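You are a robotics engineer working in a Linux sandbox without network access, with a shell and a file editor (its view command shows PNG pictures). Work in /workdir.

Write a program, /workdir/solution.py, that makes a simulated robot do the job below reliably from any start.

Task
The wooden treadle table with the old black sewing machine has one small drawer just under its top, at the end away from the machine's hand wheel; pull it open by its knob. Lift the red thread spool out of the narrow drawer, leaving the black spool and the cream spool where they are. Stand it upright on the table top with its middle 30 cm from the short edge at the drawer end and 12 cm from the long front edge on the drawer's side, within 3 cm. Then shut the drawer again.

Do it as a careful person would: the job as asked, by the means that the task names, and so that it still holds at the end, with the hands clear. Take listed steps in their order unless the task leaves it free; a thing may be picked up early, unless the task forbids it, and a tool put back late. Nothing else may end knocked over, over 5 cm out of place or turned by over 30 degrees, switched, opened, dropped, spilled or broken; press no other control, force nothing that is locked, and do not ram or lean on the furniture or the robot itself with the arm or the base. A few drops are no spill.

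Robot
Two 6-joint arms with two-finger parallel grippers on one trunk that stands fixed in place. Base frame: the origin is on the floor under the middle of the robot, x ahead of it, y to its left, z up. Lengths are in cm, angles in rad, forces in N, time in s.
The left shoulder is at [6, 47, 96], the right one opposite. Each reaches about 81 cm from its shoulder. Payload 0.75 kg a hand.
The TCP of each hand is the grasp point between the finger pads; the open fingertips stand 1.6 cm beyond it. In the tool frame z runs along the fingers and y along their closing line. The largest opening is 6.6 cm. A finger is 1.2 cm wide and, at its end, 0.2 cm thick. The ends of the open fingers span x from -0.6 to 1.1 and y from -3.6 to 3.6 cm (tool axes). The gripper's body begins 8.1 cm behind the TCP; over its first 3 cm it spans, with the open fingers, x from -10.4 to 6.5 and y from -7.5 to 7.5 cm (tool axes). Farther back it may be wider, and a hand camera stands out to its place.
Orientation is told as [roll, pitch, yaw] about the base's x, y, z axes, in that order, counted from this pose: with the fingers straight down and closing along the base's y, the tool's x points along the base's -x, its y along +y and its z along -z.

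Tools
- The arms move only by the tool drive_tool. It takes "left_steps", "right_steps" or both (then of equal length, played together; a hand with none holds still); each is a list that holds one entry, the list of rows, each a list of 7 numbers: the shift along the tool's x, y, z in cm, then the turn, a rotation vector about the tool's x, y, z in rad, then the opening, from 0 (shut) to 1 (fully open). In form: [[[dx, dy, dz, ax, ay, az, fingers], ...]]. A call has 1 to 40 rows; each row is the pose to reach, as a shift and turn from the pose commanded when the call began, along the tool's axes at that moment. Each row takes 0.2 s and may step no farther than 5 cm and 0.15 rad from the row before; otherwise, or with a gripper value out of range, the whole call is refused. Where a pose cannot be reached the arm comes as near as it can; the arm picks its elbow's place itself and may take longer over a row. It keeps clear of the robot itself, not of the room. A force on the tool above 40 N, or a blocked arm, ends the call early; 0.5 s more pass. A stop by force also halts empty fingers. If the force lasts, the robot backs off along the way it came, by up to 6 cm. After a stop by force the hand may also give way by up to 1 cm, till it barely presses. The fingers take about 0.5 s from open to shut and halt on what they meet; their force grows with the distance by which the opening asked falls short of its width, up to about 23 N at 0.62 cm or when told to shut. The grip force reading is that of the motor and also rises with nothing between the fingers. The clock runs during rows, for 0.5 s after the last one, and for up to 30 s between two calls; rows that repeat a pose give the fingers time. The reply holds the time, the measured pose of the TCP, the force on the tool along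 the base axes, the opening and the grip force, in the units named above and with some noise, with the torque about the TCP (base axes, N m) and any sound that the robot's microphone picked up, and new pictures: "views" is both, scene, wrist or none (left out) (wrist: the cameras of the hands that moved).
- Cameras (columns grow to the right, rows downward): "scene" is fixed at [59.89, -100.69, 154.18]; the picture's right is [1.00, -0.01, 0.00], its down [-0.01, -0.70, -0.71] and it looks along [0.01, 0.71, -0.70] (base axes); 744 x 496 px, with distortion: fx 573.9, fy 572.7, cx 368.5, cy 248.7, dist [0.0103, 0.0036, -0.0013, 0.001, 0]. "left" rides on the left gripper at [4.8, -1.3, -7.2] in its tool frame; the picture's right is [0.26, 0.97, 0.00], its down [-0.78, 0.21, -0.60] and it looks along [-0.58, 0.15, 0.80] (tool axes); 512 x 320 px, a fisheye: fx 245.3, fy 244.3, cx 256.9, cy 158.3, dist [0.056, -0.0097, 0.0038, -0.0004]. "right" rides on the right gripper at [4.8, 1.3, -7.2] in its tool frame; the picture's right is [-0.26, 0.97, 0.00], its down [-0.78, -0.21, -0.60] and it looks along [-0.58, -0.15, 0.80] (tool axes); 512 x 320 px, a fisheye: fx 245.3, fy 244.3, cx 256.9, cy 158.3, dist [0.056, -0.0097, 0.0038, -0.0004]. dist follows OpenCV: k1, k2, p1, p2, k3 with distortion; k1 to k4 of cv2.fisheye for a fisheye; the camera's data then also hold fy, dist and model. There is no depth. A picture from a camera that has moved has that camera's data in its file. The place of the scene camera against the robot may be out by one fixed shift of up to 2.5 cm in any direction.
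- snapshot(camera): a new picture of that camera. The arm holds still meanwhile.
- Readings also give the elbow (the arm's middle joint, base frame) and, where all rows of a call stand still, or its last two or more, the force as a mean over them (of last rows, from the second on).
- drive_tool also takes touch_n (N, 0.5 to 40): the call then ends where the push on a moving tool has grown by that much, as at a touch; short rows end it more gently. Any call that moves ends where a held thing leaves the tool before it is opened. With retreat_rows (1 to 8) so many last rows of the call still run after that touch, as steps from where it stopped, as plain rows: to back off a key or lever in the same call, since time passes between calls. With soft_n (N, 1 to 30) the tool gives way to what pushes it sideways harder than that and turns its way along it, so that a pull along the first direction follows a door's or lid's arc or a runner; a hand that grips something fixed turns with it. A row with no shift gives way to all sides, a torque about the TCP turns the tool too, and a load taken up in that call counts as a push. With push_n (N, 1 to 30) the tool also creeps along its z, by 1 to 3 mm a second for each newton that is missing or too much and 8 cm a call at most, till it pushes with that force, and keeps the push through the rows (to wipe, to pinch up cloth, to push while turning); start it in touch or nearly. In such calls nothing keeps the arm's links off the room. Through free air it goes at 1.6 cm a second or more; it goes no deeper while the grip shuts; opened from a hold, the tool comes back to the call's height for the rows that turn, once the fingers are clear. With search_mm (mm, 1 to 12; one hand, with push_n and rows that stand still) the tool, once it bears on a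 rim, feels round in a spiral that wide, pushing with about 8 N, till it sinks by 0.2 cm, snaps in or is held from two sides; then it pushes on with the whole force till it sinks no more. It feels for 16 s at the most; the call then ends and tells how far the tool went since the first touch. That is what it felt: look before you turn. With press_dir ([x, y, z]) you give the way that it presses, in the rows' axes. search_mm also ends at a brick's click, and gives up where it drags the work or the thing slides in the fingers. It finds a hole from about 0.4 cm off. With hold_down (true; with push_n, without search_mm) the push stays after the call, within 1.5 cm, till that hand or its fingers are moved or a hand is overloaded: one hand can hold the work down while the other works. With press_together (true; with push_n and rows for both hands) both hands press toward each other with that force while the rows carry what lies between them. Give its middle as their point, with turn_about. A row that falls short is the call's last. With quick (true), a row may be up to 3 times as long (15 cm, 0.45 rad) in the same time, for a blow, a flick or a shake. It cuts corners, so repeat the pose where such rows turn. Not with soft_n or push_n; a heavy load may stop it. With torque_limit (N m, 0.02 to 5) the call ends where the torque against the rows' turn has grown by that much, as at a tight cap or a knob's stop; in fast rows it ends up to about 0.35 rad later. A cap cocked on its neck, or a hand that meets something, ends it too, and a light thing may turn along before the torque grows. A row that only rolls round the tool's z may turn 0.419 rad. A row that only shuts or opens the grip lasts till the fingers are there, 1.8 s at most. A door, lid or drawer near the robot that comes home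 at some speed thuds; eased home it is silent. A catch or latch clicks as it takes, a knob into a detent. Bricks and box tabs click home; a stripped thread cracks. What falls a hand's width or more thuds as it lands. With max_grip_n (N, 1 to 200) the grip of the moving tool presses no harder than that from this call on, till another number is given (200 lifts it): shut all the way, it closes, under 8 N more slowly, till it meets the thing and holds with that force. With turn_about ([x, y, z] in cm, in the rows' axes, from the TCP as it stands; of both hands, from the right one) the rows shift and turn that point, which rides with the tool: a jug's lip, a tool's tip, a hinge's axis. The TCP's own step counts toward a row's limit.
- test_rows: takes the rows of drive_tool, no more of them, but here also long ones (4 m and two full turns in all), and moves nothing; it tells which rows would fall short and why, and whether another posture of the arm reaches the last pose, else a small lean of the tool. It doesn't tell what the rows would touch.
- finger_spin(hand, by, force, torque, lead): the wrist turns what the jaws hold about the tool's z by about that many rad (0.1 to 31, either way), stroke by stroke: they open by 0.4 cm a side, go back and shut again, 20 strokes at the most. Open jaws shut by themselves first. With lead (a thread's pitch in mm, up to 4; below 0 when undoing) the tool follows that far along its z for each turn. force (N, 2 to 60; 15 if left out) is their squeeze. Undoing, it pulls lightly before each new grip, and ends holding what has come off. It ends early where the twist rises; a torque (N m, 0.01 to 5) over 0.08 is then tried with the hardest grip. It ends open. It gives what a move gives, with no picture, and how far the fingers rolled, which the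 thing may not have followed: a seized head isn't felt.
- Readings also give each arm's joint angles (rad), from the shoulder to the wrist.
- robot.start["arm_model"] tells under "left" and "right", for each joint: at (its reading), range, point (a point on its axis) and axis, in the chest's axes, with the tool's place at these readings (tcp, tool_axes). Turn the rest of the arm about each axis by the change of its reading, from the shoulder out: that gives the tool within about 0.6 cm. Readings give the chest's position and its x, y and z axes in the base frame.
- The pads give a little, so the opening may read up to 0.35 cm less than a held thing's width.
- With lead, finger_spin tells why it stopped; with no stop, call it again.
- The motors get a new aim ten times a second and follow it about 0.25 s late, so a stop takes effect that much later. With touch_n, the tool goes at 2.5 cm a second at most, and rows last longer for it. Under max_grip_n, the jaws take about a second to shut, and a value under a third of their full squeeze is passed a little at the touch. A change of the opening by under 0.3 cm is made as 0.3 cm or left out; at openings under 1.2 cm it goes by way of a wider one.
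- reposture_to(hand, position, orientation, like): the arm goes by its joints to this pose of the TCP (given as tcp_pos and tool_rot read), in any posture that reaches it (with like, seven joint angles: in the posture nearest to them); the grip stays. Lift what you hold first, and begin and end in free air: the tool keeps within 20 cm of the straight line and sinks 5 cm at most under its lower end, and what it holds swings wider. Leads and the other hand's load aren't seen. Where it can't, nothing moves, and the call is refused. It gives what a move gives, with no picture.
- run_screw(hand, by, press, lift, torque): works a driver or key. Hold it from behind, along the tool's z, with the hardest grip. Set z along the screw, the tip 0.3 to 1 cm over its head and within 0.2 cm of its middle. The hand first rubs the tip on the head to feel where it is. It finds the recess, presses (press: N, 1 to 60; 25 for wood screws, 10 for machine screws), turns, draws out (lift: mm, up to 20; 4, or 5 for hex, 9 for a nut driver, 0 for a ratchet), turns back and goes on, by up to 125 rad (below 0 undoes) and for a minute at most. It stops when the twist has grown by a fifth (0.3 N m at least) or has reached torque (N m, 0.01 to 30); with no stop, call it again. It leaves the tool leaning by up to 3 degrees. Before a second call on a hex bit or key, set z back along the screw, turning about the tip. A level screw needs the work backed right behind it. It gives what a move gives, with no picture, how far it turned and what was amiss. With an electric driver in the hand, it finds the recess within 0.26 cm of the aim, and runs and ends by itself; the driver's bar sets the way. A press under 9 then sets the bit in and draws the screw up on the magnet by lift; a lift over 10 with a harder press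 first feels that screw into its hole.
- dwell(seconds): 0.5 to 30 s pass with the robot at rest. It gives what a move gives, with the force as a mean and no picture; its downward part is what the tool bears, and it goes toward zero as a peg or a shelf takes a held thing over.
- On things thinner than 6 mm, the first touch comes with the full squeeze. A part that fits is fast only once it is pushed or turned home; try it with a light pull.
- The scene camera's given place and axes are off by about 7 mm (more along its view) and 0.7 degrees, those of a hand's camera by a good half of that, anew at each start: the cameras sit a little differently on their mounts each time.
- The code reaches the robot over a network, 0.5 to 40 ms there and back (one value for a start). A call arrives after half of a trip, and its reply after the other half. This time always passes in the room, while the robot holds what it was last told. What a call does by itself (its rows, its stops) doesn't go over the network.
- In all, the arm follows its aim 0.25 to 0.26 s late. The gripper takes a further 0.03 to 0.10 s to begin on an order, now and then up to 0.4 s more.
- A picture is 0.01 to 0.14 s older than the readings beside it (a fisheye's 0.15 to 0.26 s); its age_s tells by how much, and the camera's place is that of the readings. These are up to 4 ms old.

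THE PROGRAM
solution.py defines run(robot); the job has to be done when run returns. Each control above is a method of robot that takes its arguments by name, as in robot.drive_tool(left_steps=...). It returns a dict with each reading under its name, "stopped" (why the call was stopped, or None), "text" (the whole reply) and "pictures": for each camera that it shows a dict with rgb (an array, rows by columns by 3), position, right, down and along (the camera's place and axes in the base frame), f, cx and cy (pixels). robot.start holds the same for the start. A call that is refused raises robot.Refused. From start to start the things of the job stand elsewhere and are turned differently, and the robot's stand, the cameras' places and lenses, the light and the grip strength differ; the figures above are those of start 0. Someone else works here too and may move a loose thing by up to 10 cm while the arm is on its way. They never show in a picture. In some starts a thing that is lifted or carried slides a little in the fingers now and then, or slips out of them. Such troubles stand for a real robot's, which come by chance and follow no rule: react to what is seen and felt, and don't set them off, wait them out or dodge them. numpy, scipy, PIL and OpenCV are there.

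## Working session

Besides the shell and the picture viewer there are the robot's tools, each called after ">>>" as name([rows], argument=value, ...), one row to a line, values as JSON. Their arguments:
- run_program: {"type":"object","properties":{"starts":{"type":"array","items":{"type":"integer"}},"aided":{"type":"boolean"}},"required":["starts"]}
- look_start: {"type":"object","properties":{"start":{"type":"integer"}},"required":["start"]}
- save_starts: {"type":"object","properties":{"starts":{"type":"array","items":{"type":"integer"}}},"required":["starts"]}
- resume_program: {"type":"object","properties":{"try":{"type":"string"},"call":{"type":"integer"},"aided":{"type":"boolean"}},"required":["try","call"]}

Start 0 reads:
t: 0.0
left_tcp_pos: [34.76, 6.48, 97.8]
left_tool_rot: [0.01, 0.007, 0.0]
left_ft_force: [0.5, 1.2, 0.5]
left_wrist_torque: [0.06, 0.03, 0.02]
left_gripper_width: 6.6
left_grasp_force: 0.1
left_joint angles: [0.953, 0.515, 0.0, 1.103, 0.0, 1.536, 0.951]
left_elbow: [17.62, 30.7, 119.21]
right_tcp_pos: [42.04, -26.69, 100.33]
right_tool_rot: [-0.007, 0.009, 0.001]
right_ft_force: [-0.2, -0.4, -0.4]
right_wrist_torque: [-0.01, -0.01, -0.03]
right_gripper_width: 6.6
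right_grasp_force: 0.0
right_joint angles: [0.513, 0.202, 0.0, 1.497, 0.0, 1.452, 0.511]
right_elbow: [16.29, -41.21, 124.18]
chest position: [-0.01, 0.0, 96.01]
chest axes: [[1.0, -0.0002, 0.0], [0.0002, 1.0, 0.0], [0.0, 0.0, 1.0]]
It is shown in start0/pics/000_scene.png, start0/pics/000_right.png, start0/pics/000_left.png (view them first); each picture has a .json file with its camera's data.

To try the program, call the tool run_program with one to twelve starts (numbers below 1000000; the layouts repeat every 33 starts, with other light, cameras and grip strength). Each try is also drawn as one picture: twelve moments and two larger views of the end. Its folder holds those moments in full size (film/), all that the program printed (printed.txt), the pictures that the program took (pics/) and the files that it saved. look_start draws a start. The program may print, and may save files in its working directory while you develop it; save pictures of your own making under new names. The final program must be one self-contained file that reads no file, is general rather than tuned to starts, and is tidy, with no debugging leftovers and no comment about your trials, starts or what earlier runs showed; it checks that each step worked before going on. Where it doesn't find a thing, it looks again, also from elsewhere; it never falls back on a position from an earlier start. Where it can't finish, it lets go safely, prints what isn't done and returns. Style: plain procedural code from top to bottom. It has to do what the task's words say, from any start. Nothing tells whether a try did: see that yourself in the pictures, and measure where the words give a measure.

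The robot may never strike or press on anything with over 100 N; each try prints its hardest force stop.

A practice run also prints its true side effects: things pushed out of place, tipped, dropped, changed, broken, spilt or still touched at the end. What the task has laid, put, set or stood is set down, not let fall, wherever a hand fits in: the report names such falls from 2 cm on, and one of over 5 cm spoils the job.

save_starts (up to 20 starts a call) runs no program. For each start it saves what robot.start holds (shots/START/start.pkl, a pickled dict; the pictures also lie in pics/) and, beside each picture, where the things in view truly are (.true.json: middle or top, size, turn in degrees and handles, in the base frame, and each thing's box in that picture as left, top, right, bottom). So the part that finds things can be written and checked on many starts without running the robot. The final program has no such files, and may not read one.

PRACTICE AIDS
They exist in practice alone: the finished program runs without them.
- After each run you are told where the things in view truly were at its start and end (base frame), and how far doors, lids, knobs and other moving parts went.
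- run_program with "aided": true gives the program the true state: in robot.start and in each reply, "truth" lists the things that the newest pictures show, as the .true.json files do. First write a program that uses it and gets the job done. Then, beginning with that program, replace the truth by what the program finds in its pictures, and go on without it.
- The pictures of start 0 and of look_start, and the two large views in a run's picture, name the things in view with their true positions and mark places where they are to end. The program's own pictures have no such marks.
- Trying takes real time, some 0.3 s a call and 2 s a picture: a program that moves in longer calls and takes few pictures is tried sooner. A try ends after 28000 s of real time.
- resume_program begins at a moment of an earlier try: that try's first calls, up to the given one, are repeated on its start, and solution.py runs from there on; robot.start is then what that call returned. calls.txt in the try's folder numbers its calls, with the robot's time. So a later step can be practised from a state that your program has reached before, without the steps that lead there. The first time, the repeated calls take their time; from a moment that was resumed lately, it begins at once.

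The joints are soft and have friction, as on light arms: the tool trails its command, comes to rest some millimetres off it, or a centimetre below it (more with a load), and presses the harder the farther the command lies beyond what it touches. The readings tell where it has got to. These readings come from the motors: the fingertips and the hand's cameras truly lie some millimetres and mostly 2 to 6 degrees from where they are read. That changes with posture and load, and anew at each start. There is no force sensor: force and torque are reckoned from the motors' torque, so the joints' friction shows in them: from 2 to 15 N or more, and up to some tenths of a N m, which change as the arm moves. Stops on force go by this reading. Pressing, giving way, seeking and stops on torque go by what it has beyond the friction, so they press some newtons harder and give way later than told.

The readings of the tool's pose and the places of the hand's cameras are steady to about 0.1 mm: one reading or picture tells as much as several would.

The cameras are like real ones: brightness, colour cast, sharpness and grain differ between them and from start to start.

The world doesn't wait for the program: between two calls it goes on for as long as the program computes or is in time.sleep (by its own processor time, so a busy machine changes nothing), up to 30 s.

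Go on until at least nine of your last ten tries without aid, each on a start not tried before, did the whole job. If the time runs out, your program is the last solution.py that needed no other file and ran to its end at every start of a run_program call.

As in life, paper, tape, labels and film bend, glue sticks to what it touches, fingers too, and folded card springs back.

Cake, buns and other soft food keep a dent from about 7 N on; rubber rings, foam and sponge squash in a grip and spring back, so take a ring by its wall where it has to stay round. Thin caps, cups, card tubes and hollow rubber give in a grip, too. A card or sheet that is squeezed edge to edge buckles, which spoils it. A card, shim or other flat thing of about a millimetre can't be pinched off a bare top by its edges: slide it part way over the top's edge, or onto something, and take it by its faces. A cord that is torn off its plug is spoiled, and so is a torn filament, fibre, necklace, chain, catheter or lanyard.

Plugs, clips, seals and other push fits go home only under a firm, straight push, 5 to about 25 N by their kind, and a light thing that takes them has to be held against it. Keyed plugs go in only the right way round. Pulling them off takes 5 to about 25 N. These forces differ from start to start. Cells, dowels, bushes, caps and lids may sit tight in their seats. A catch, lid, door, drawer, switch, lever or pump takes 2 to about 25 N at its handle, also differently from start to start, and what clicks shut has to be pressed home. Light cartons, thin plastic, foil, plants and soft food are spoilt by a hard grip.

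```bash
cd /workdir; ls -laR . | head -50; for f in start0/pics/*.json; do echo $f; cat $f; echo; done; nproc; python3 -c "import cv2, scipy, numpy; print(cv2.__version__, scipy.__version__, numpy.__version__)"
```

```text
.:
total 16
drwxr-xr-x  4 agent agent 4096 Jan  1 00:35 .
drwxr-xr-x 22 root  root  4096 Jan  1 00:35 ..
drwxr-xr-x  2 agent agent 4096 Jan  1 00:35 pics
drwxr-xr-x  3 agent agent 4096 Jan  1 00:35 start0

./pics:
total 8
drwxr-xr-x 2 agent agent 4096 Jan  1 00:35 .
drwxr-xr-x 4 agent agent 4096 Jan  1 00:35 ..

./start0:
total 12
drwxr-xr-x 3 agent agent 4096 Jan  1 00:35 .
drwxr-xr-x 4 agent agent 4096 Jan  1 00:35 ..
drwxr-xr-x 2 agent agent 4096 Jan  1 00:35 pics

./start0/pics:
total 948
drwxr-xr-x 2 agent agent   4096 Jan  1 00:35 .
drwxr-xr-x 3 agent agent   4096 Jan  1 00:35 ..
-rw-r--r-- 1 agent agent    268 Jan  1  1970 000_left.json
-rw-r--r-- 1 agent agent 205693 Jan  1  1970 000_left.png
-rw-r--r-- 1 agent agent    274 Jan  1  1970 000_right.json
-rw-r--r-- 1 agent agent 221442 Jan  1  1970 000_right.png
-rw-r--r-- 1 agent agent    275 Jan  1  1970 000_scene.json
-rw-r--r-- 1 agent agent 513494 Jan  1  1970 000_scene.png
start0/pics/000_left.json
{"position": [29.93, 5.15, 105.06], "right": [-0.2557, 0.9667, 0.0118], "down": [0.78, 0.1991, 0.5933], "along": [0.5711, 0.1609, -0.805], "f": 245.3, "cx": 256.9, "cy": 158.3, "fy": 244.3, "dist": [0.056, -0.0097, 0.0038, -0.0004], "model": "fisheye", "age_s": 0.192}
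start0/pics/000_right.json
{"position": [37.31, -25.33, 107.65], "right": [0.2545, 0.967, -0.0084], "down": [0.7815, -0.2007, 0.5907], "along": [0.5695, -0.1569, -0.8068], "f": 245.3, "cx": 256.9, "cy": 158.3, "fy": 244.3, "dist": [0.056, -0.0097, 0.0038, -0.0004], "model": "fisheye", "age_s": 0.201}
start0/pics/000_scene.json
{"position": [59.89, -100.69, 154.18], "right": [0.9999, -0.0104, 0.0], "down": [-0.0073, -0.7007, -0.7135], "along": [0.0074, 0.7134, -0.7007], "f": 573.9, "cx": 368.5, "cy": 248.7, "fy": 572.7, "dist": [0.0103, 0.0036, -0.0013, 0.001, 0], "model": "radial", "age_s": 0.024}
2
4.12.0 1.16.1 2.3.5
```

View /workdir/start0/pics/000_scene.png

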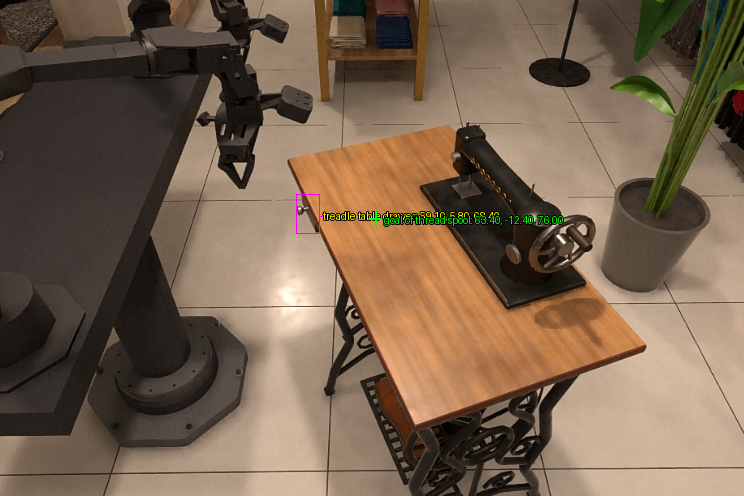

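View /workdir/start0/pics/000_right.png

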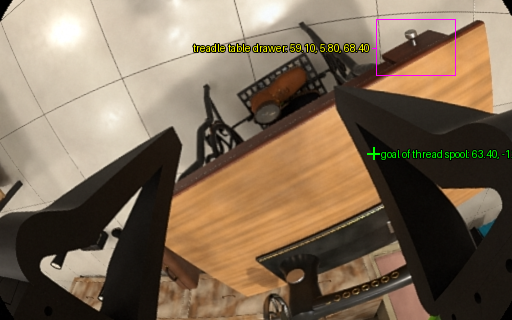

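View /workdir/start0/pics/000_left.png

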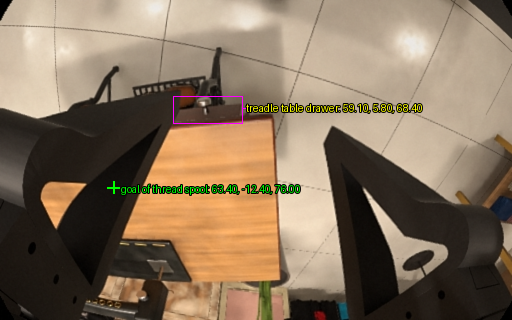

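>>> save_starts(starts=[0,1,2,3,4,5,6,7,8,9,10,11,12,13,14,15,16,17,18,19])

```text
shots/0: start.pkl, pics/000_scene.true.json, pics/000_right.true.json, pics/000_left.true.json
shots/1: start.pkl, pics/000_scene.true.json, pics/000_right.true.json, pics/000_left.true.json
shots/2: start.pkl, pics/000_scene.true.json, pics/000_right.true.json, pics/000_left.true.json
shots/3: start.pkl, pics/000_scene.true.json, pics/000_right.true.json, pics/000_left.true.json
shots/4: start.pkl, pics/000_scene.true.json, pics/000_right.true.json, pics/000_left.true.json
shots/5: start.pkl, pics/000_scene.true.json, pics/000_right.true.json, pics/000_left.true.json
shots/6: start.pkl, pics/000_scene.true.json, pics/000_right.true.json, pics/000_left.true.json
shots/7: start.pkl, pics/000_scene.true.json, pics/000_right.true.json, pics/000_left.true.json
shots/8: start.pkl, pics/000_scene.true.json, pics/000_right.true.json, pics/000_left.true.json
shots/9: start.pkl, pics/000_scene.true.json, pics/000_right.true.json, pics/000_left.true.json
shots/10: start.pkl, pics/000_scene.true.json, pics/000_right.true.json, pics/000_left.true.json
shots/11: start.pkl, pics/000_scene.true.json, pics/000_right.true.json, pics/000_left.true.json
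shots/12: start.pkl, pics/000_scene.true.json, pics/000_right.true.json, pics/000_left.true.json
shots/13: start.pkl, pics/000_scene.true.json, pics/000_right.true.json, pics/000_left.true.json
shots/14: start.pkl, pics/000_scene.true.json, pics/000_right.true.json, pics/000_left.true.json
shots/15: start.pkl, pics/000_scene.true.json, pics/000_right.true.json, pics/000_left.true.json
shots/16: start.pkl, pics/000_scene.true.json, pics/000_right.true.json, pics/000_left.true.json
shots/17: start.pkl, pics/000_scene.true.json, pics/000_right.true.json, pics/000_left.true.json
shots/18: start.pkl, pics/000_scene.true.json, pics/000_right.true.json, pics/000_left.true.json
shots/19: start.pkl, pics/000_scene.true.json, pics/000_right.true.json, pics/000_left.true.json
```

```bash
cd /workdir; ls shots shots/0 shots/0/pics; for f in shots/0/pics/*.true.json; do echo $f; cat $f; echo; done; python3 -c "
import pickle
s=pickle.load(open('shots/0/start.pkl','rb'))
for k,v in s.items():
    if k=='pictures':
        for c,p in v.items(): print(c,{a:(b if a!='rgb' else b.shape) for a,b in p.items()})
    else: print(k,repr(v))
"
```

```text
shots:
0
1
10
11
12
13
14
15
16
17
18
19
2
3
4
5
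6
7
8
9

shots/0:
pics
start.pkl

shots/0/pics:
000_left.json
000_left.png
000_left.true.json
000_right.json
000_right.png
000_right.true.json
000_scene.json
000_scene.png
000_scene.true.json
shots/0/pics/000_left.true.json
{"time_s": 0.0, "things": [{"name": "treadle table drawer", "centre": [59.1, 5.8, 68.4], "handles": [[45.7, 0.9, 68.4]], "moves": "slides", "axis": [-0.94, -0.34, 0.0], "now": 0.0, "shut_open": [0.0, 22.5], "box": [173, 96, 242, 123]}, {"name": "treadle table top", "top": [75.5, -16.5, 76.0], "size": [70.0, 38.0], "yaw": -70.0}]}
shots/0/pics/000_right.true.json
{"time_s": 0.0, "things": [{"name": "treadle table drawer", "centre": [59.1, 5.8, 68.4], "handles": [[45.7, 0.9, 68.4]], "moves": "slides", "axis": [-0.94, -0.34, 0.0], "now": 0.0, "shut_open": [0.0, 22.5], "box": [376, 19, 455, 75]}, {"name": "treadle table top", "top": [75.5, -16.5, 76.0], "size": [70.0, 38.0], "yaw": -70.0}]}
shots/0/pics/000_scene.true.json
{"time_s": 0.0, "things": [{"name": "treadle table drawer", "centre": [59.1, 5.8, 68.4], "handles": [[45.7, 0.9, 68.4]], "moves": "slides", "axis": [-0.94, -0.34, 0.0], "now": 0.0, "shut_open": [0.0, 22.5], "box": [296, 194, 319, 233]}, {"name": "treadle table top", "top": [75.5, -16.5, 76.0], "size": [70.0, 38.0], "yaw": -70.0}]}
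stopped None
text 't: 0.0\nleft_tcp_pos: [34.76, 6.48, 97.8]\nleft_tool_rot: [0.01, 0.007, 0.0]\nleft_ft_force: [0.5, 1.2, 0.5]\nleft_wrist_torque: [0.06, 0.03, 0.02]\nleft_gripper_width: 6.6\nleft_grasp_force: 0.1\nleft_joint angles: [0.953, 0.515, 0.0, 1.103, 0.0, 1.536, 0.951]\nleft_elbow: [17.62, 30.7, 119.21]\nright_tcp_pos: [42.04, -26.69, 100.33]\nright_tool_rot: [-0.007, 0.009, 0.001]\nright_ft_force: [-0.2, -0.4, -0.4]\nright_wrist_torque: [-0.01, -0.01, -0.03]\nright_gripper_width: 6.6\nright_grasp_force: 0.0\nright_joint angles: [0.513, 0.202, 0.0, 1.497, 0.0, 1.452, 0.511]\nright_elbow: [16.29, -41.21, 124.18]\nchest position: [-0.01, 0.0, 96.01]\nchest axes: [[1.0, -0.0002, 0.0], [0.0002, 1.0, 0.0], [0.0, 0.0, 1.0]]'
t 0.0
left_tcp_pos [34.76, 6.48, 97.8]
left_tool_rot [0.01, 0.007, 0.0]
left_ft_force [0.5, 1.2, 0.5]
left_wrist_torque [0.06, 0.03, 0.02]
left_gripper_width 6.6
left_grasp_force 0.1
left_joint angles [0.953, 0.515, 0.0, 1.103, 0.0, 1.536, 0.951]
left_elbow [17.62, 30.7, 119.21]
right_tcp_pos [42.04, -26.69, 100.33]
right_tool_rot [-0.007, 0.009, 0.001]
right_ft_force [-0.2, -0.4, -0.4]
right_wrist_torque [-0.01, -0.01, -0.03]
right_gripper_width 6.6
right_grasp_force 0.0
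right_joint angles [0.513, 0.202, 0.0, 1.497, 0.0, 1.452, 0.511]
right_elbow [16.29, -41.21, 124.18]
chest position [-0.01, 0.0, 96.01]
chest axes [[1.0, -0.0002, 0.0], [0.0002, 1.0, 0.0], [0.0, 0.0, 1.0]]
scene {'position': array([  59.89, -100.69,  154.18]), 'right': array([ 0.9999, -0.0104,  0.    ]), 'down': array([-0.0073, -0.7007, -0.7135]), 'along': array([ 0.0074,  0.7134, -0.7007]), 'f': 573.9, 'cx': 368.5, 'cy': 248.7, 'fy': 572.7, 'dist': array([ 0.0103,  0.0036, -0.0013,  0.001 ,  0.    ]), 'model': 'radial', 'age_s': 0.024, 'rgb': (496, 744, 3)}
right {'position': array([ 37.31, -25.33, 107.65]), 'right': array([ 0.2545,  0.967 , -0.0084]), 'down': array([ 0.7815, -0.2007,  0.5907]), 'along': array([ 0.5695, -0.1569, -0.8068]), 'f': 245.3, 'cx': 256.9, 'cy': 158.3, 'fy': 244.3, 'dist': array([ 0.056 , -0.0097,  0.0038, -0.0004]), 'model': 'fisheye', 'age_s': 0.201, 'rgb': (320, 512, 3)}
left {'position': array([ 29.93,   5.15, 105.06]), 'right': array([-0.2557,  0.9667,  0.0118]), 'down': array([0.78  , 0.1991, 0.5933]), 'along': array([ 0.5711,  0.1609, -0.805 ]), 'f': 245.3, 'cx': 256.9, 'cy': 158.3, 'fy': 244.3, 'dist': array([ 0.056 , -0.0097,  0.0038, -0.0004]), 'model': 'fisheye', 'age_s': 0.192, 'rgb': (320, 512, 3)}
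arm_model {'left': {'at': [0.95295, 0.5147, 0.0, 1.1034, 0.00087, 1.53641, 0.9519], 'range': [[-3.05433, 3.05433], [-1.81514, 1.22173], [0.0, 0.0], [0.03491, 3.10669], [-3.05433, 3.05433], [-1.8326, 2.19911], [-3.05433, 3.05433]], 'point': [[6.0, 47.0, -4.8], [6.0, 47.0, 0.0], [6.0, 47.0, 0.0], [17.56, 30.74, 23.18], [29.13, 14.45, 22.24], [34.92, 6.31, 21.77], [34.83, 6.42, 11.29]], 'axis': [[0.0, 0.0, -1.0], [0.8151, 0.5793, 0.0], [0.0, 0.0, 0.0], [0.8151, 0.5793, 0.0], [-0.5786, 0.8142, 0.0473], [0.8151, 0.5793, -0.0008], [0.0081, -0.01, 0.9999]], 'slides': [False, False, False, False, False, False, False], 'tcp': [34.76, 6.51, 1.79], 'tool_axes': [[-1.0, 0.0002, 0.0073], [0.0002, 1.0, 0.01], [-0.0073, 0.01, -0.9999]]}, 'right': {'at': [0.51382, 0.20281, 0.0, 1.49802, -0.0007, 1.45264, 0.51173], 'range': [[-3.05433, 3.05433], [-1.81514, 1.22173], [0.0, 0.0], [0.03491, 3.10669], [-3.05433, 3.05433], [-1.8326, 2.19911], [-3.05433, 3.05433]], 'point': [[6.0, -47.0, -4.81], [6.0, -47.0, 0.0], [6.0, -47.0, 0.0], [16.34, -41.16, 28.19], [33.61, -31.41, 25.59], [42.25, -26.54, 24.3], [42.14, -26.61, 13.82]], 'axis': [[0.0, 0.0, 1.0], [-0.4916, 0.8708, 0.0], [0.0, 0.0, 0.0], [-0.4916, 0.8708, 0.0], [0.8635, 0.4874, -0.1296], [-0.4916, 0.8708, -0.0006], [-0.01, -0.0064, -0.9999]], 'slides': [False, False, False, False, False, False, False], 'tcp': [42.05, -26.67, 4.32], 'tool_axes': [[-1.0, -0.0014, 0.0092], [-0.0015, 1.0, -0.0063], [-0.0092, -0.0064, -0.9999]]}}
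```

>>> save_starts(starts=[20,21,22,23,24,25,26,27,28,29,30,31,32])

```text
shots/20: start.pkl, pics/000_scene.true.json, pics/000_right.true.json, pics/000_left.true.json
shots/21: start.pkl, pics/000_scene.true.json, pics/000_right.true.json, pics/000_left.true.json
shots/22: start.pkl, pics/000_scene.true.json, pics/000_right.true.json, pics/000_left.true.json
shots/23: start.pkl, pics/000_scene.true.json, pics/000_right.true.json, pics/000_left.true.json
shots/24: start.pkl, pics/000_scene.true.json, pics/000_right.true.json, pics/000_left.true.json
shots/25: start.pkl, pics/000_scene.true.json, pics/000_right.true.json, pics/000_left.true.json
shots/26: start.pkl, pics/000_scene.true.json, pics/000_right.true.json, pics/000_left.true.json
shots/27: start.pkl, pics/000_scene.true.json, pics/000_right.true.json, pics/000_left.true.json
shots/28: start.pkl, pics/000_scene.true.json, pics/000_right.true.json, pics/000_left.true.json
shots/29: start.pkl, pics/000_scene.true.json, pics/000_right.true.json, pics/000_left.true.json
shots/30: start.pkl, pics/000_scene.true.json, pics/000_right.true.json, pics/000_left.true.json
shots/31: start.pkl, pics/000_scene.true.json, pics/000_right.true.json, pics/000_left.true.json
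shots/32: start.pkl, pics/000_scene.true.json, pics/000_right.true.json, pics/000_left.true.json
```

```bash
cd /workdir; cat > show.py <<'E'
import pickle,json,numpy as np,glob
from PIL import Image
import os
ids=sorted(int(d) for d in os.listdir('shots'))
for i in ids:
    s=pickle.load(open(f'shots/{i}/start.pkl','rb'))
    th={}
    for c in ['scene','left','right']:
        for t in json.load(open(f'shots/{i}/pics/000_{c}.true.json'))['things']: th[t['name']]=t
    d=th.get('treadle table drawer',{}); t=th.get('treadle table top',{})
    print(i,'knob',d.get('handles'),d.get('axis'),d.get('shut_open'),'top',t.get('top'),t.get('size'),t.get('yaw'),'L',s['left_tcp_pos'],'R',s['right_tcp_pos'],'cam',s['pictures']['scene']['position'],s['chest position'],[n for n in th if 'treadle' not in n])
for k in range(0,len(ids),12):
    W=Image.new('RGB',(496*4,331*3))
    for j,i in enumerate(ids[k:k+12]):
        W.paste(Image.open(f'shots/{i}/pics/000_scene.png').resize((496,331)),((j%4)*496,(j//4)*331))
    W.save(f'm{k//12}.png')
E
python3 show.py
```

```text
0 knob [[45.7, 0.9, 68.4]] [-0.94, -0.34, 0.0] [0.0, 22.5] top [75.5, -16.5, 76.0] [70.0, 38.0] -70.0 L [34.76, 6.48, 97.8] R [42.04, -26.69, 100.33] cam [  59.89 -100.69  154.18] [-0.01, 0.0, 96.01] []
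1 knob [[45.7, 0.9, 68.4]] [-0.94, -0.34, 0.0] [0.0, 22.5] top [75.5, -16.5, 76.0] [70.0, 38.0] -70.0 L [34.0, 9.72, 103.0] R [40.7, -22.13, 101.1] cam [  72.11 -109.56  138.26] [0.0, 0.01, 96.01] []
2 knob [[54.2, 10.8, 68.4]] [-0.91, 0.42, 0.0] [0.0, 22.5] top [62.9, -22.6, 76.0] [70.0, 38.0] -115.0 L [43.78, 26.75, 98.64] R [28.53, -4.68, 91.39] cam [ 72.75 109.6  155.59] [0.01, -0.02, 96.02] []
3 knob [[45.7, 0.9, 68.4]] [-0.94, -0.34, 0.0] [0.0, 22.5] top [75.5, -16.5, 76.0] [70.0, 38.0] -70.0 L [33.59, 11.19, 98.45] R [37.34, -18.81, 99.31] cam [ 58.85 -85.23 170.02] [0.01, 0.0, 95.99] []
4 knob [[47.1, 3.7, 68.4]] [-0.91, 0.42, 0.0] [0.0, 22.5] top [55.9, -29.7, 76.0] [70.0, 38.0] -115.0 L [36.99, 19.54, 99.49] R [37.17, -19.15, 99.81] cam [ 30.85  76.24 137.69] [0.0, 0.0, 95.99] ['old sewing machine hand wheel']
5 knob [[45.7, 0.9, 68.4]] [-0.94, -0.34, 0.0] [0.0, 22.5] top [75.5, -16.5, 76.0] [70.0, 38.0] -70.0 L [34.64, 7.44, 102.43] R [42.83, -26.06, 100.92] cam [ 59.22 -89.56 166.19] [-0.0, -0.0, 96.0] []
6 knob [[45.7, 5.9, 68.4]] [-0.94, -0.34, 0.0] [0.0, 22.5] top [75.5, -11.5, 76.0] [70.0, 38.0] -70.0 L [32.67, 13.6, 102.62] R [38.39, -16.53, 94.7] cam [   1.48 -111.18  175.19] [0.01, 0.01, 95.98] []
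7 knob [[45.7, 5.9, 68.4]] [-0.94, -0.34, 0.0] [0.0, 22.5] top [75.5, -11.5, 76.0] [70.0, 38.0] -70.0 L [38.64, 15.82, 94.24] R [38.14, -17.1, 98.19] cam [-14.26  58.38 191.65] [0.01, 0.01, 96.0] []
8 knob [[47.1, 3.7, 68.4]] [-0.91, 0.42, 0.0] [0.0, 22.5] top [55.9, -29.7, 76.0] [70.0, 38.0] -115.0 L [32.72, 13.51, 102.15] R [38.26, -16.63, 97.25] cam [ 68.78  87.57 178.77] [-0.01, -0.01, 96.01] ['old sewing machine hand wheel']
9 knob [[47.1, 3.7, 68.4]] [-0.91, 0.42, 0.0] [0.0, 22.5] top [55.9, -29.7, 76.0] [70.0, 38.0] -115.0 L [31.54, 16.12, 103.11] R [32.61, -13.67, 103.08] cam [ 26.63  50.63 167.21] [0.01, -0.01, 95.99] []
10 knob [[45.7, 0.9, 68.4]] [-0.94, -0.34, 0.0] [0.0, 22.5] top [75.5, -16.5, 76.0] [70.0, 38.0] -70.0 L [34.46, 8.3, 104.32] R [38.32, -23.06, 99.02] cam [ 58.17 -84.49 170.69] [0.0, 0.02, 96.0] []
11 knob [[47.1, -3.3, 68.4]] [-0.91, 0.42, 0.0] [0.0, 22.5] top [55.9, -36.8, 76.0] [70.0, 38.0] -115.0 L [34.77, 6.54, 99.61] R [43.39, -29.8, 96.43] cam [ 60.88  45.33 166.69] [-0.01, -0.02, 96.0] ['old sewing machine hand wheel']
12 knob [[45.7, 0.9, 68.4]] [-0.94, -0.34, 0.0] [0.0, 22.5] top [75.5, -16.5, 76.0] [70.0, 38.0] -70.0 L [39.17, 14.69, 94.23] R [36.58, -20.36, 101.39] cam [ 76.   -99.7  151.94] [-0.01, -0.01, 96.0] []
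13 knob [[45.7, 0.9, 68.4]] [-0.94, -0.34, 0.0] [0.0, 22.5] top [75.5, -16.5, 76.0] [70.0, 38.0] -70.0 L [41.06, 7.97, 94.48] R [32.16, -14.73, 102.4] cam [ 43.9  -95.24 160.13] [0.02, -0.01, 95.98] []
14 knob [[47.1, 3.7, 68.4]] [-0.91, 0.42, 0.0] [0.0, 22.5] top [55.9, -29.7, 76.0] [70.0, 38.0] -115.0 L [32.53, 14.04, 101.83] R [33.24, -12.08, 102.7] cam [ 59.8  103.78 159.06] [0.0, -0.0, 96.02] []
15 knob [[47.1, -3.3, 68.4]] [-0.91, 0.42, 0.0] [0.0, 22.5] top [55.9, -36.8, 76.0] [70.0, 38.0] -115.0 L [33.21, 12.22, 101.59] R [39.79, -24.87, 96.38] cam [ 68.68  57.84 151.29] [0.01, 0.01, 95.99] ['old sewing machine hand wheel']
16 knob [[45.7, 0.9, 68.4]] [-0.94, -0.34, 0.0] [0.0, 22.5] top [75.5, -16.5, 76.0] [70.0, 38.0] -70.0 L [39.88, 12.45, 96.87] R [37.28, -19.0, 102.82] cam [  63.94 -161.34  198.17] [-0.0, -0.01, 96.0] []
17 knob [[45.7, 5.9, 68.4]] [-0.94, -0.34, 0.0] [0.0, 22.5] top [75.5, -11.5, 76.0] [70.0, 38.0] -70.0 L [39.05, 14.77, 94.38] R [32.92, -12.94, 100.31] cam [ 60.22 -95.65 154.19] [0.01, 0.01, 96.01] []
18 knob [[47.1, 10.8, 68.4]] [-0.91, 0.42, 0.0] [0.0, 22.5] top [55.9, -22.6, 76.0] [70.0, 38.0] -115.0 L [47.08, 36.39, 98.95] R [28.3, -6.06, 95.81] cam [ 70.83  96.24 173.06] [-0.01, -0.01, 96.0] []
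19 knob [[45.7, 0.9, 68.4]] [-0.94, -0.34, 0.0] [0.0, 22.5] top [75.5, -16.5, 76.0] [70.0, 38.0] -70.0 L [33.26, 12.1, 98.33] R [47.0, -27.77, 94.07] cam [  80.03 -123.99  177.34] [-0.0, 0.01, 95.99] []
20 knob [[54.2, -45.8, 68.4]] [-0.91, 0.42, 0.0] [0.0, 22.5] top [62.9, -79.2, 76.0] [70.0, 38.0] -115.0 L [28.52, -4.62, 91.25] R [26.95, -36.67, 95.85] cam [ 83.9   11.75 157.8 ] [0.0, -0.01, 96.0] []
21 knob [[54.2, 10.8, 68.4]] [-0.91, 0.42, 0.0] [0.0, 22.5] top [62.9, -22.6, 76.0] [70.0, 38.0] -115.0 L [37.78, 25.77, 94.9] R [33.83, -10.4, 101.18] cam [ 23.78  91.97 178.44] [-0.0, 0.01, 95.99] []
22 knob [[45.7, 0.9, 68.4]] [-0.94, -0.34, 0.0] [0.0, 22.5] top [75.5, -16.5, 76.0] [70.0, 38.0] -70.0 L [39.98, 12.05, 96.51] R [41.4, -23.04, 94.76] cam [  48.56 -121.81  183.48] [-0.01, -0.01, 96.0] []
23 knob [[47.1, 3.7, 68.4]] [-0.91, 0.42, 0.0] [0.0, 22.5] top [55.9, -29.7, 76.0] [70.0, 38.0] -115.0 L [32.36, 14.51, 101.78] R [37.28, -19.03, 100.92] cam [ 60.87  63.26 154.93] [-0.01, -0.01, 96.02] ['old sewing machine hand wheel']
24 knob [[54.2, 10.8, 68.4]] [-0.91, 0.42, 0.0] [0.0, 22.5] top [62.9, -22.6, 76.0] [70.0, 38.0] -115.0 L [41.47, 27.04, 98.22] R [33.69, -10.7, 102.1] cam [  7.45  35.57 171.1 ] [0.0, 0.02, 96.01] []
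25 knob [[47.1, 3.7, 68.4]] [-0.91, 0.42, 0.0] [0.0, 22.5] top [55.9, -29.7, 76.0] [70.0, 38.0] -115.0 L [36.69, 20.12, 102.76] R [33.9, -10.12, 104.0] cam [ 74.58  63.73 148.04] [0.0, -0.01, 96.01] []
26 knob [[47.1, 3.7, 68.4]] [-0.91, 0.42, 0.0] [0.0, 22.5] top [55.9, -29.7, 76.0] [70.0, 38.0] -115.0 L [39.55, 23.01, 101.72] R [33.18, -12.35, 103.45] cam [ -3.26  52.99 200.51] [-0.0, 0.03, 96.0] []
27 knob [[45.7, 0.9, 68.4]] [-0.94, -0.34, 0.0] [0.0, 22.5] top [75.5, -16.5, 76.0] [70.0, 38.0] -70.0 L [34.32, 8.75, 103.18] R [37.37, -18.71, 100.62] cam [  62.63 -173.06  181.  ] [-0.0, 0.0, 95.99] []
28 knob [[45.7, 0.9, 68.4]] [-0.94, -0.34, 0.0] [0.0, 22.5] top [75.5, -16.5, 76.0] [70.0, 38.0] -70.0 L [38.96, 15.24, 97.2] R [36.25, -20.8, 98.06] cam [ 52.94 -98.18 157.48] [-0.0, 0.01, 96.0] []
29 knob [[54.2, 10.8, 68.4]] [-0.91, 0.42, 0.0] [0.0, 22.5] top [62.9, -22.6, 76.0] [70.0, 38.0] -115.0 L [47.19, 29.84, 97.76] R [40.53, -9.98, 93.86] cam [ 43.35 101.04 171.35] [0.02, -0.01, 96.01] ['old sewing machine hand wheel']
30 knob [[47.1, 3.7, 68.4]] [-0.91, 0.42, 0.0] [0.0, 22.5] top [55.9, -29.7, 76.0] [70.0, 38.0] -115.0 L [33.74, 10.71, 99.42] R [38.05, -17.33, 99.35] cam [ 50.63  61.78 158.28] [-0.0, 0.01, 96.0] ['old sewing machine hand wheel']
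31 knob [[45.7, 5.9, 68.4]] [-0.94, -0.34, 0.0] [0.0, 22.5] top [75.5, -11.5, 76.0] [70.0, 38.0] -70.0 L [32.71, 13.67, 104.19] R [36.59, -20.3, 102.2] cam [  57.85 -157.38  197.22] [0.01, -0.0, 96.0] []
32 knob [[45.7, 0.9, 68.4]] [-0.94, -0.34, 0.0] [0.0, 22.5] top [75.5, -16.5, 76.0] [70.0, 38.0] -70.0 L [34.05, 9.51, 97.36] R [40.82, -25.67, 98.87] cam [  4.22 -92.99 144.89] [-0.0, -0.0, 95.99] []
```

View /workdir/m0.png

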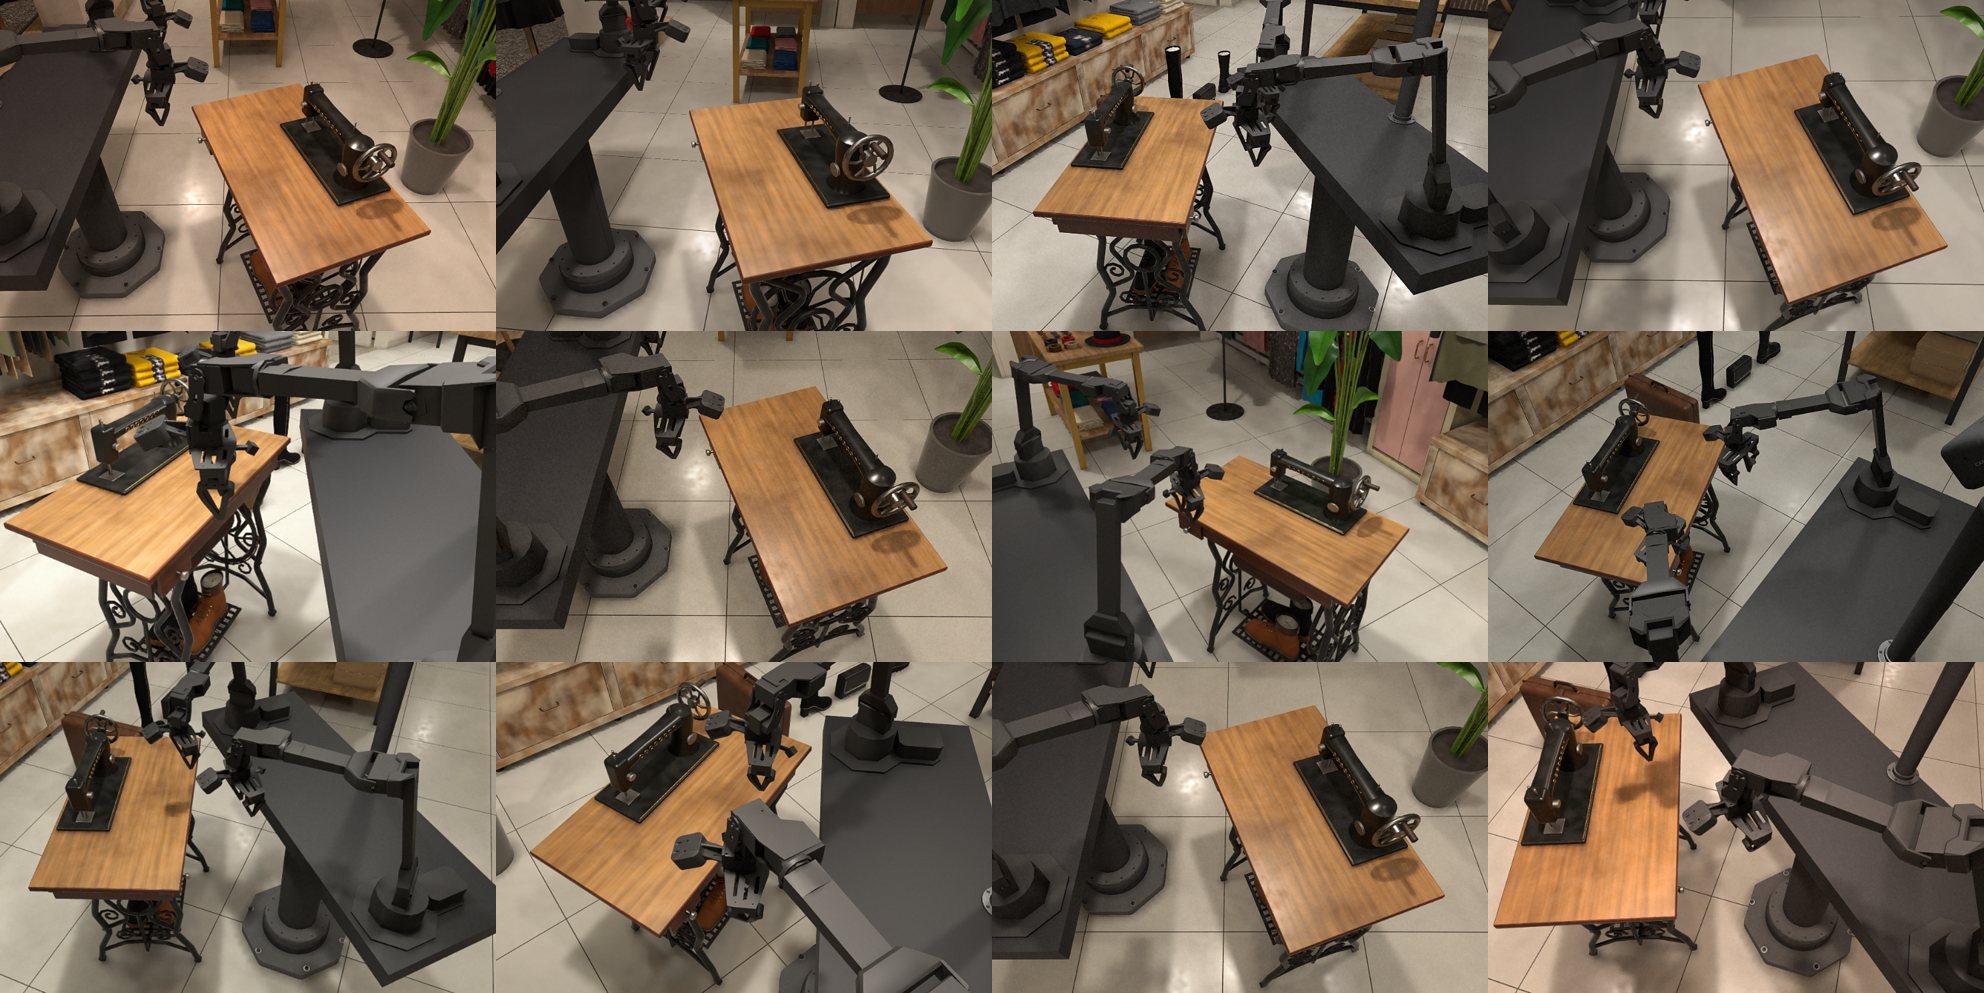

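View /workdir/m1.png

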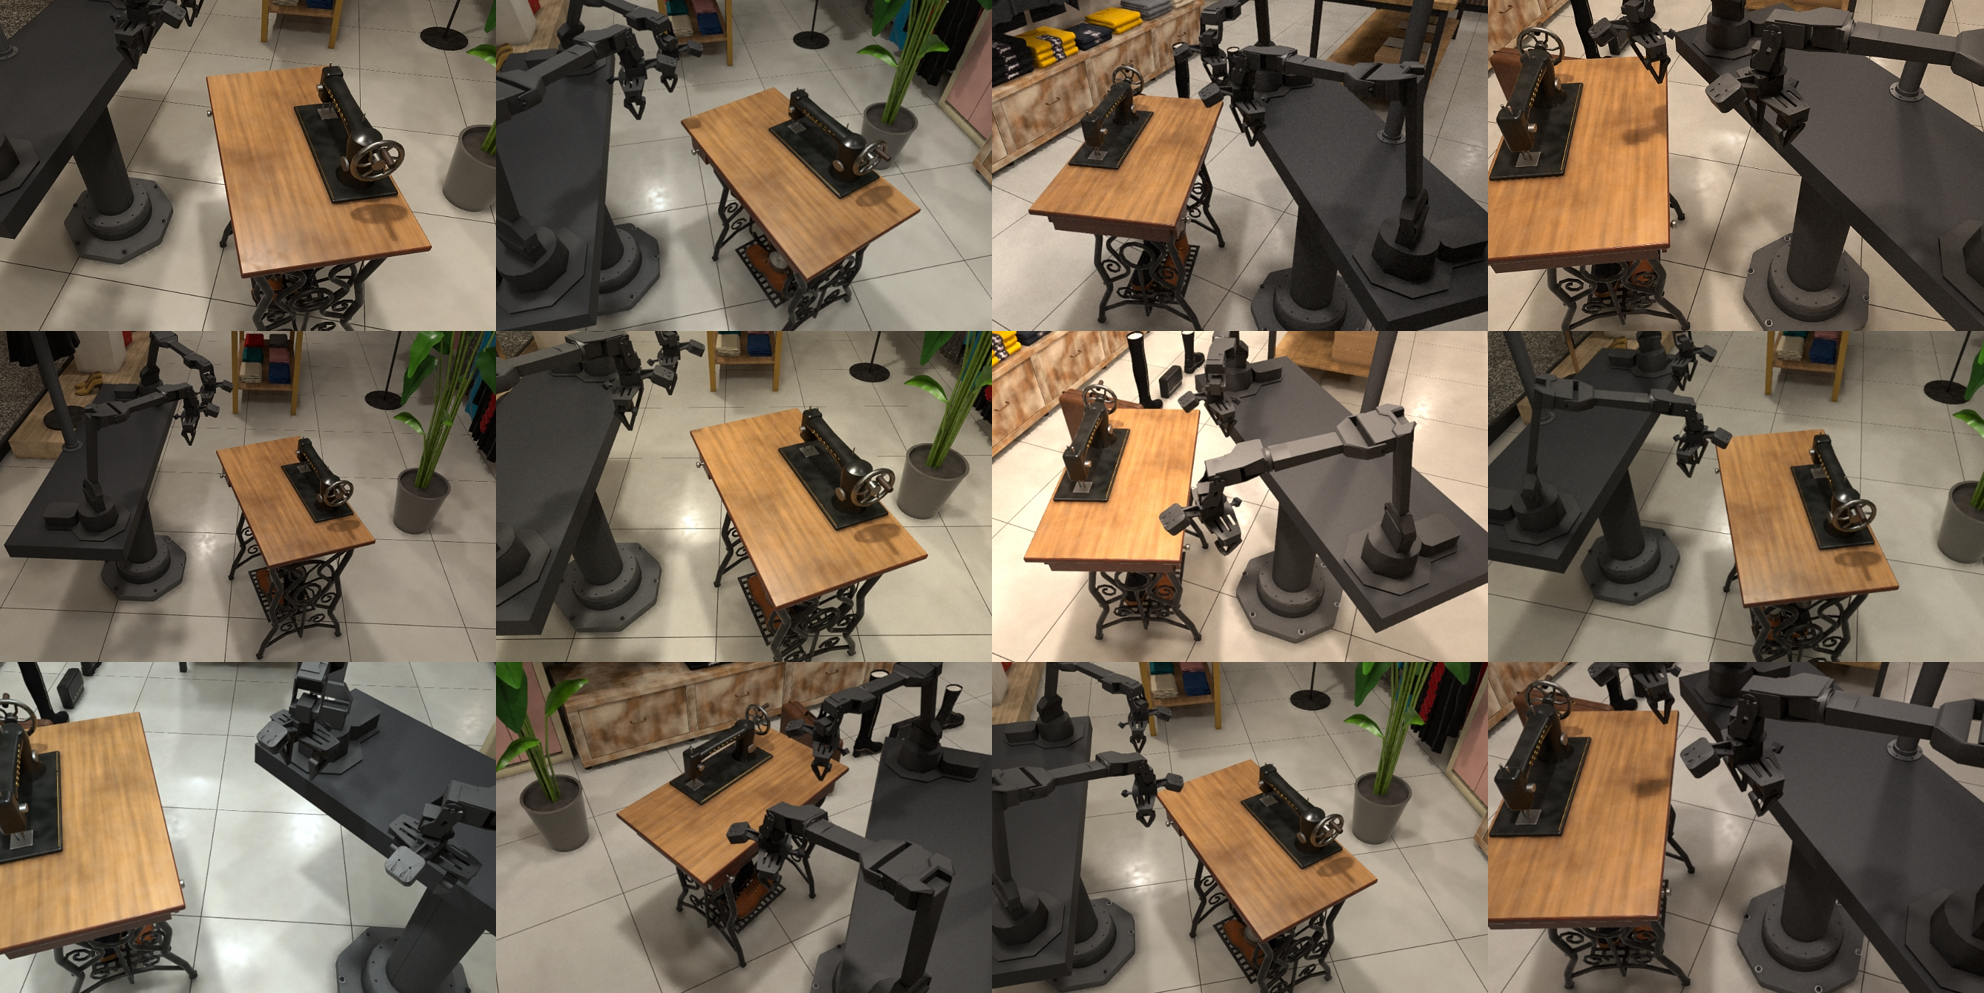

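View /workdir/m2.png

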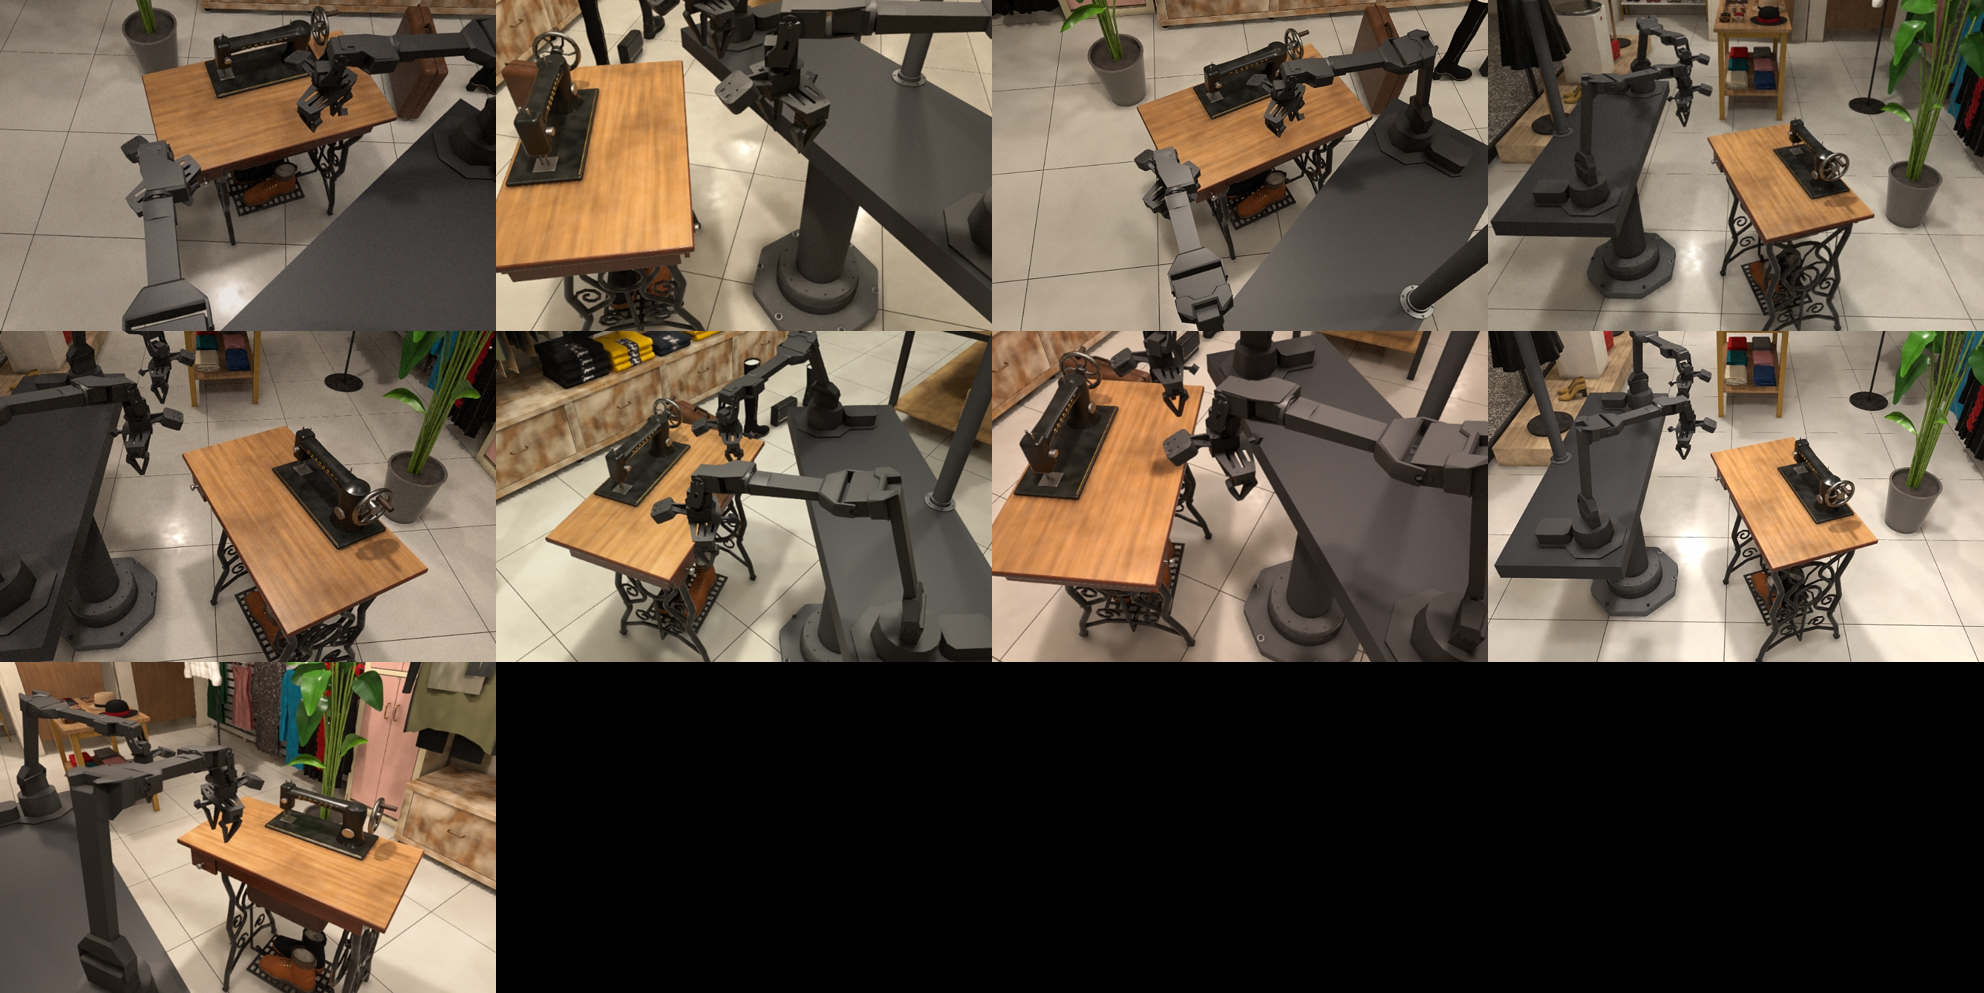

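```bash
cd /workdir; python3 -c "
from PIL import Image
W=Image.new('RGB',(1600,1200))
for j,(i,c,box) in enumerate([(32,'scene',(240,230,400,350)),(4,'scene',(150,300,350,450)),(9,'scene',(200,310,360,430)),(0,'left',(140,60,300,180))]):
    W.paste(Image.open(f'shots/{i}/pics/000_{c}.png').crop(box).resize((800,600),Image.LANCZOS),((j%2)*800,(j//2)*600))
W.save('z.png')
W=Image.new('RGB',(512*4,320*4))
for j,i in enumerate([1,2,4,7,11,18,20,29]):
  for k,c in enumerate(['left','right']):
    n=2*j+k
    W.paste(Image.open(f'shots/{i}/pics/000_{c}.png'),((n%4)*512,(n//4)*320))
W.save('z2.png')
"
```

```text
(no output)
```

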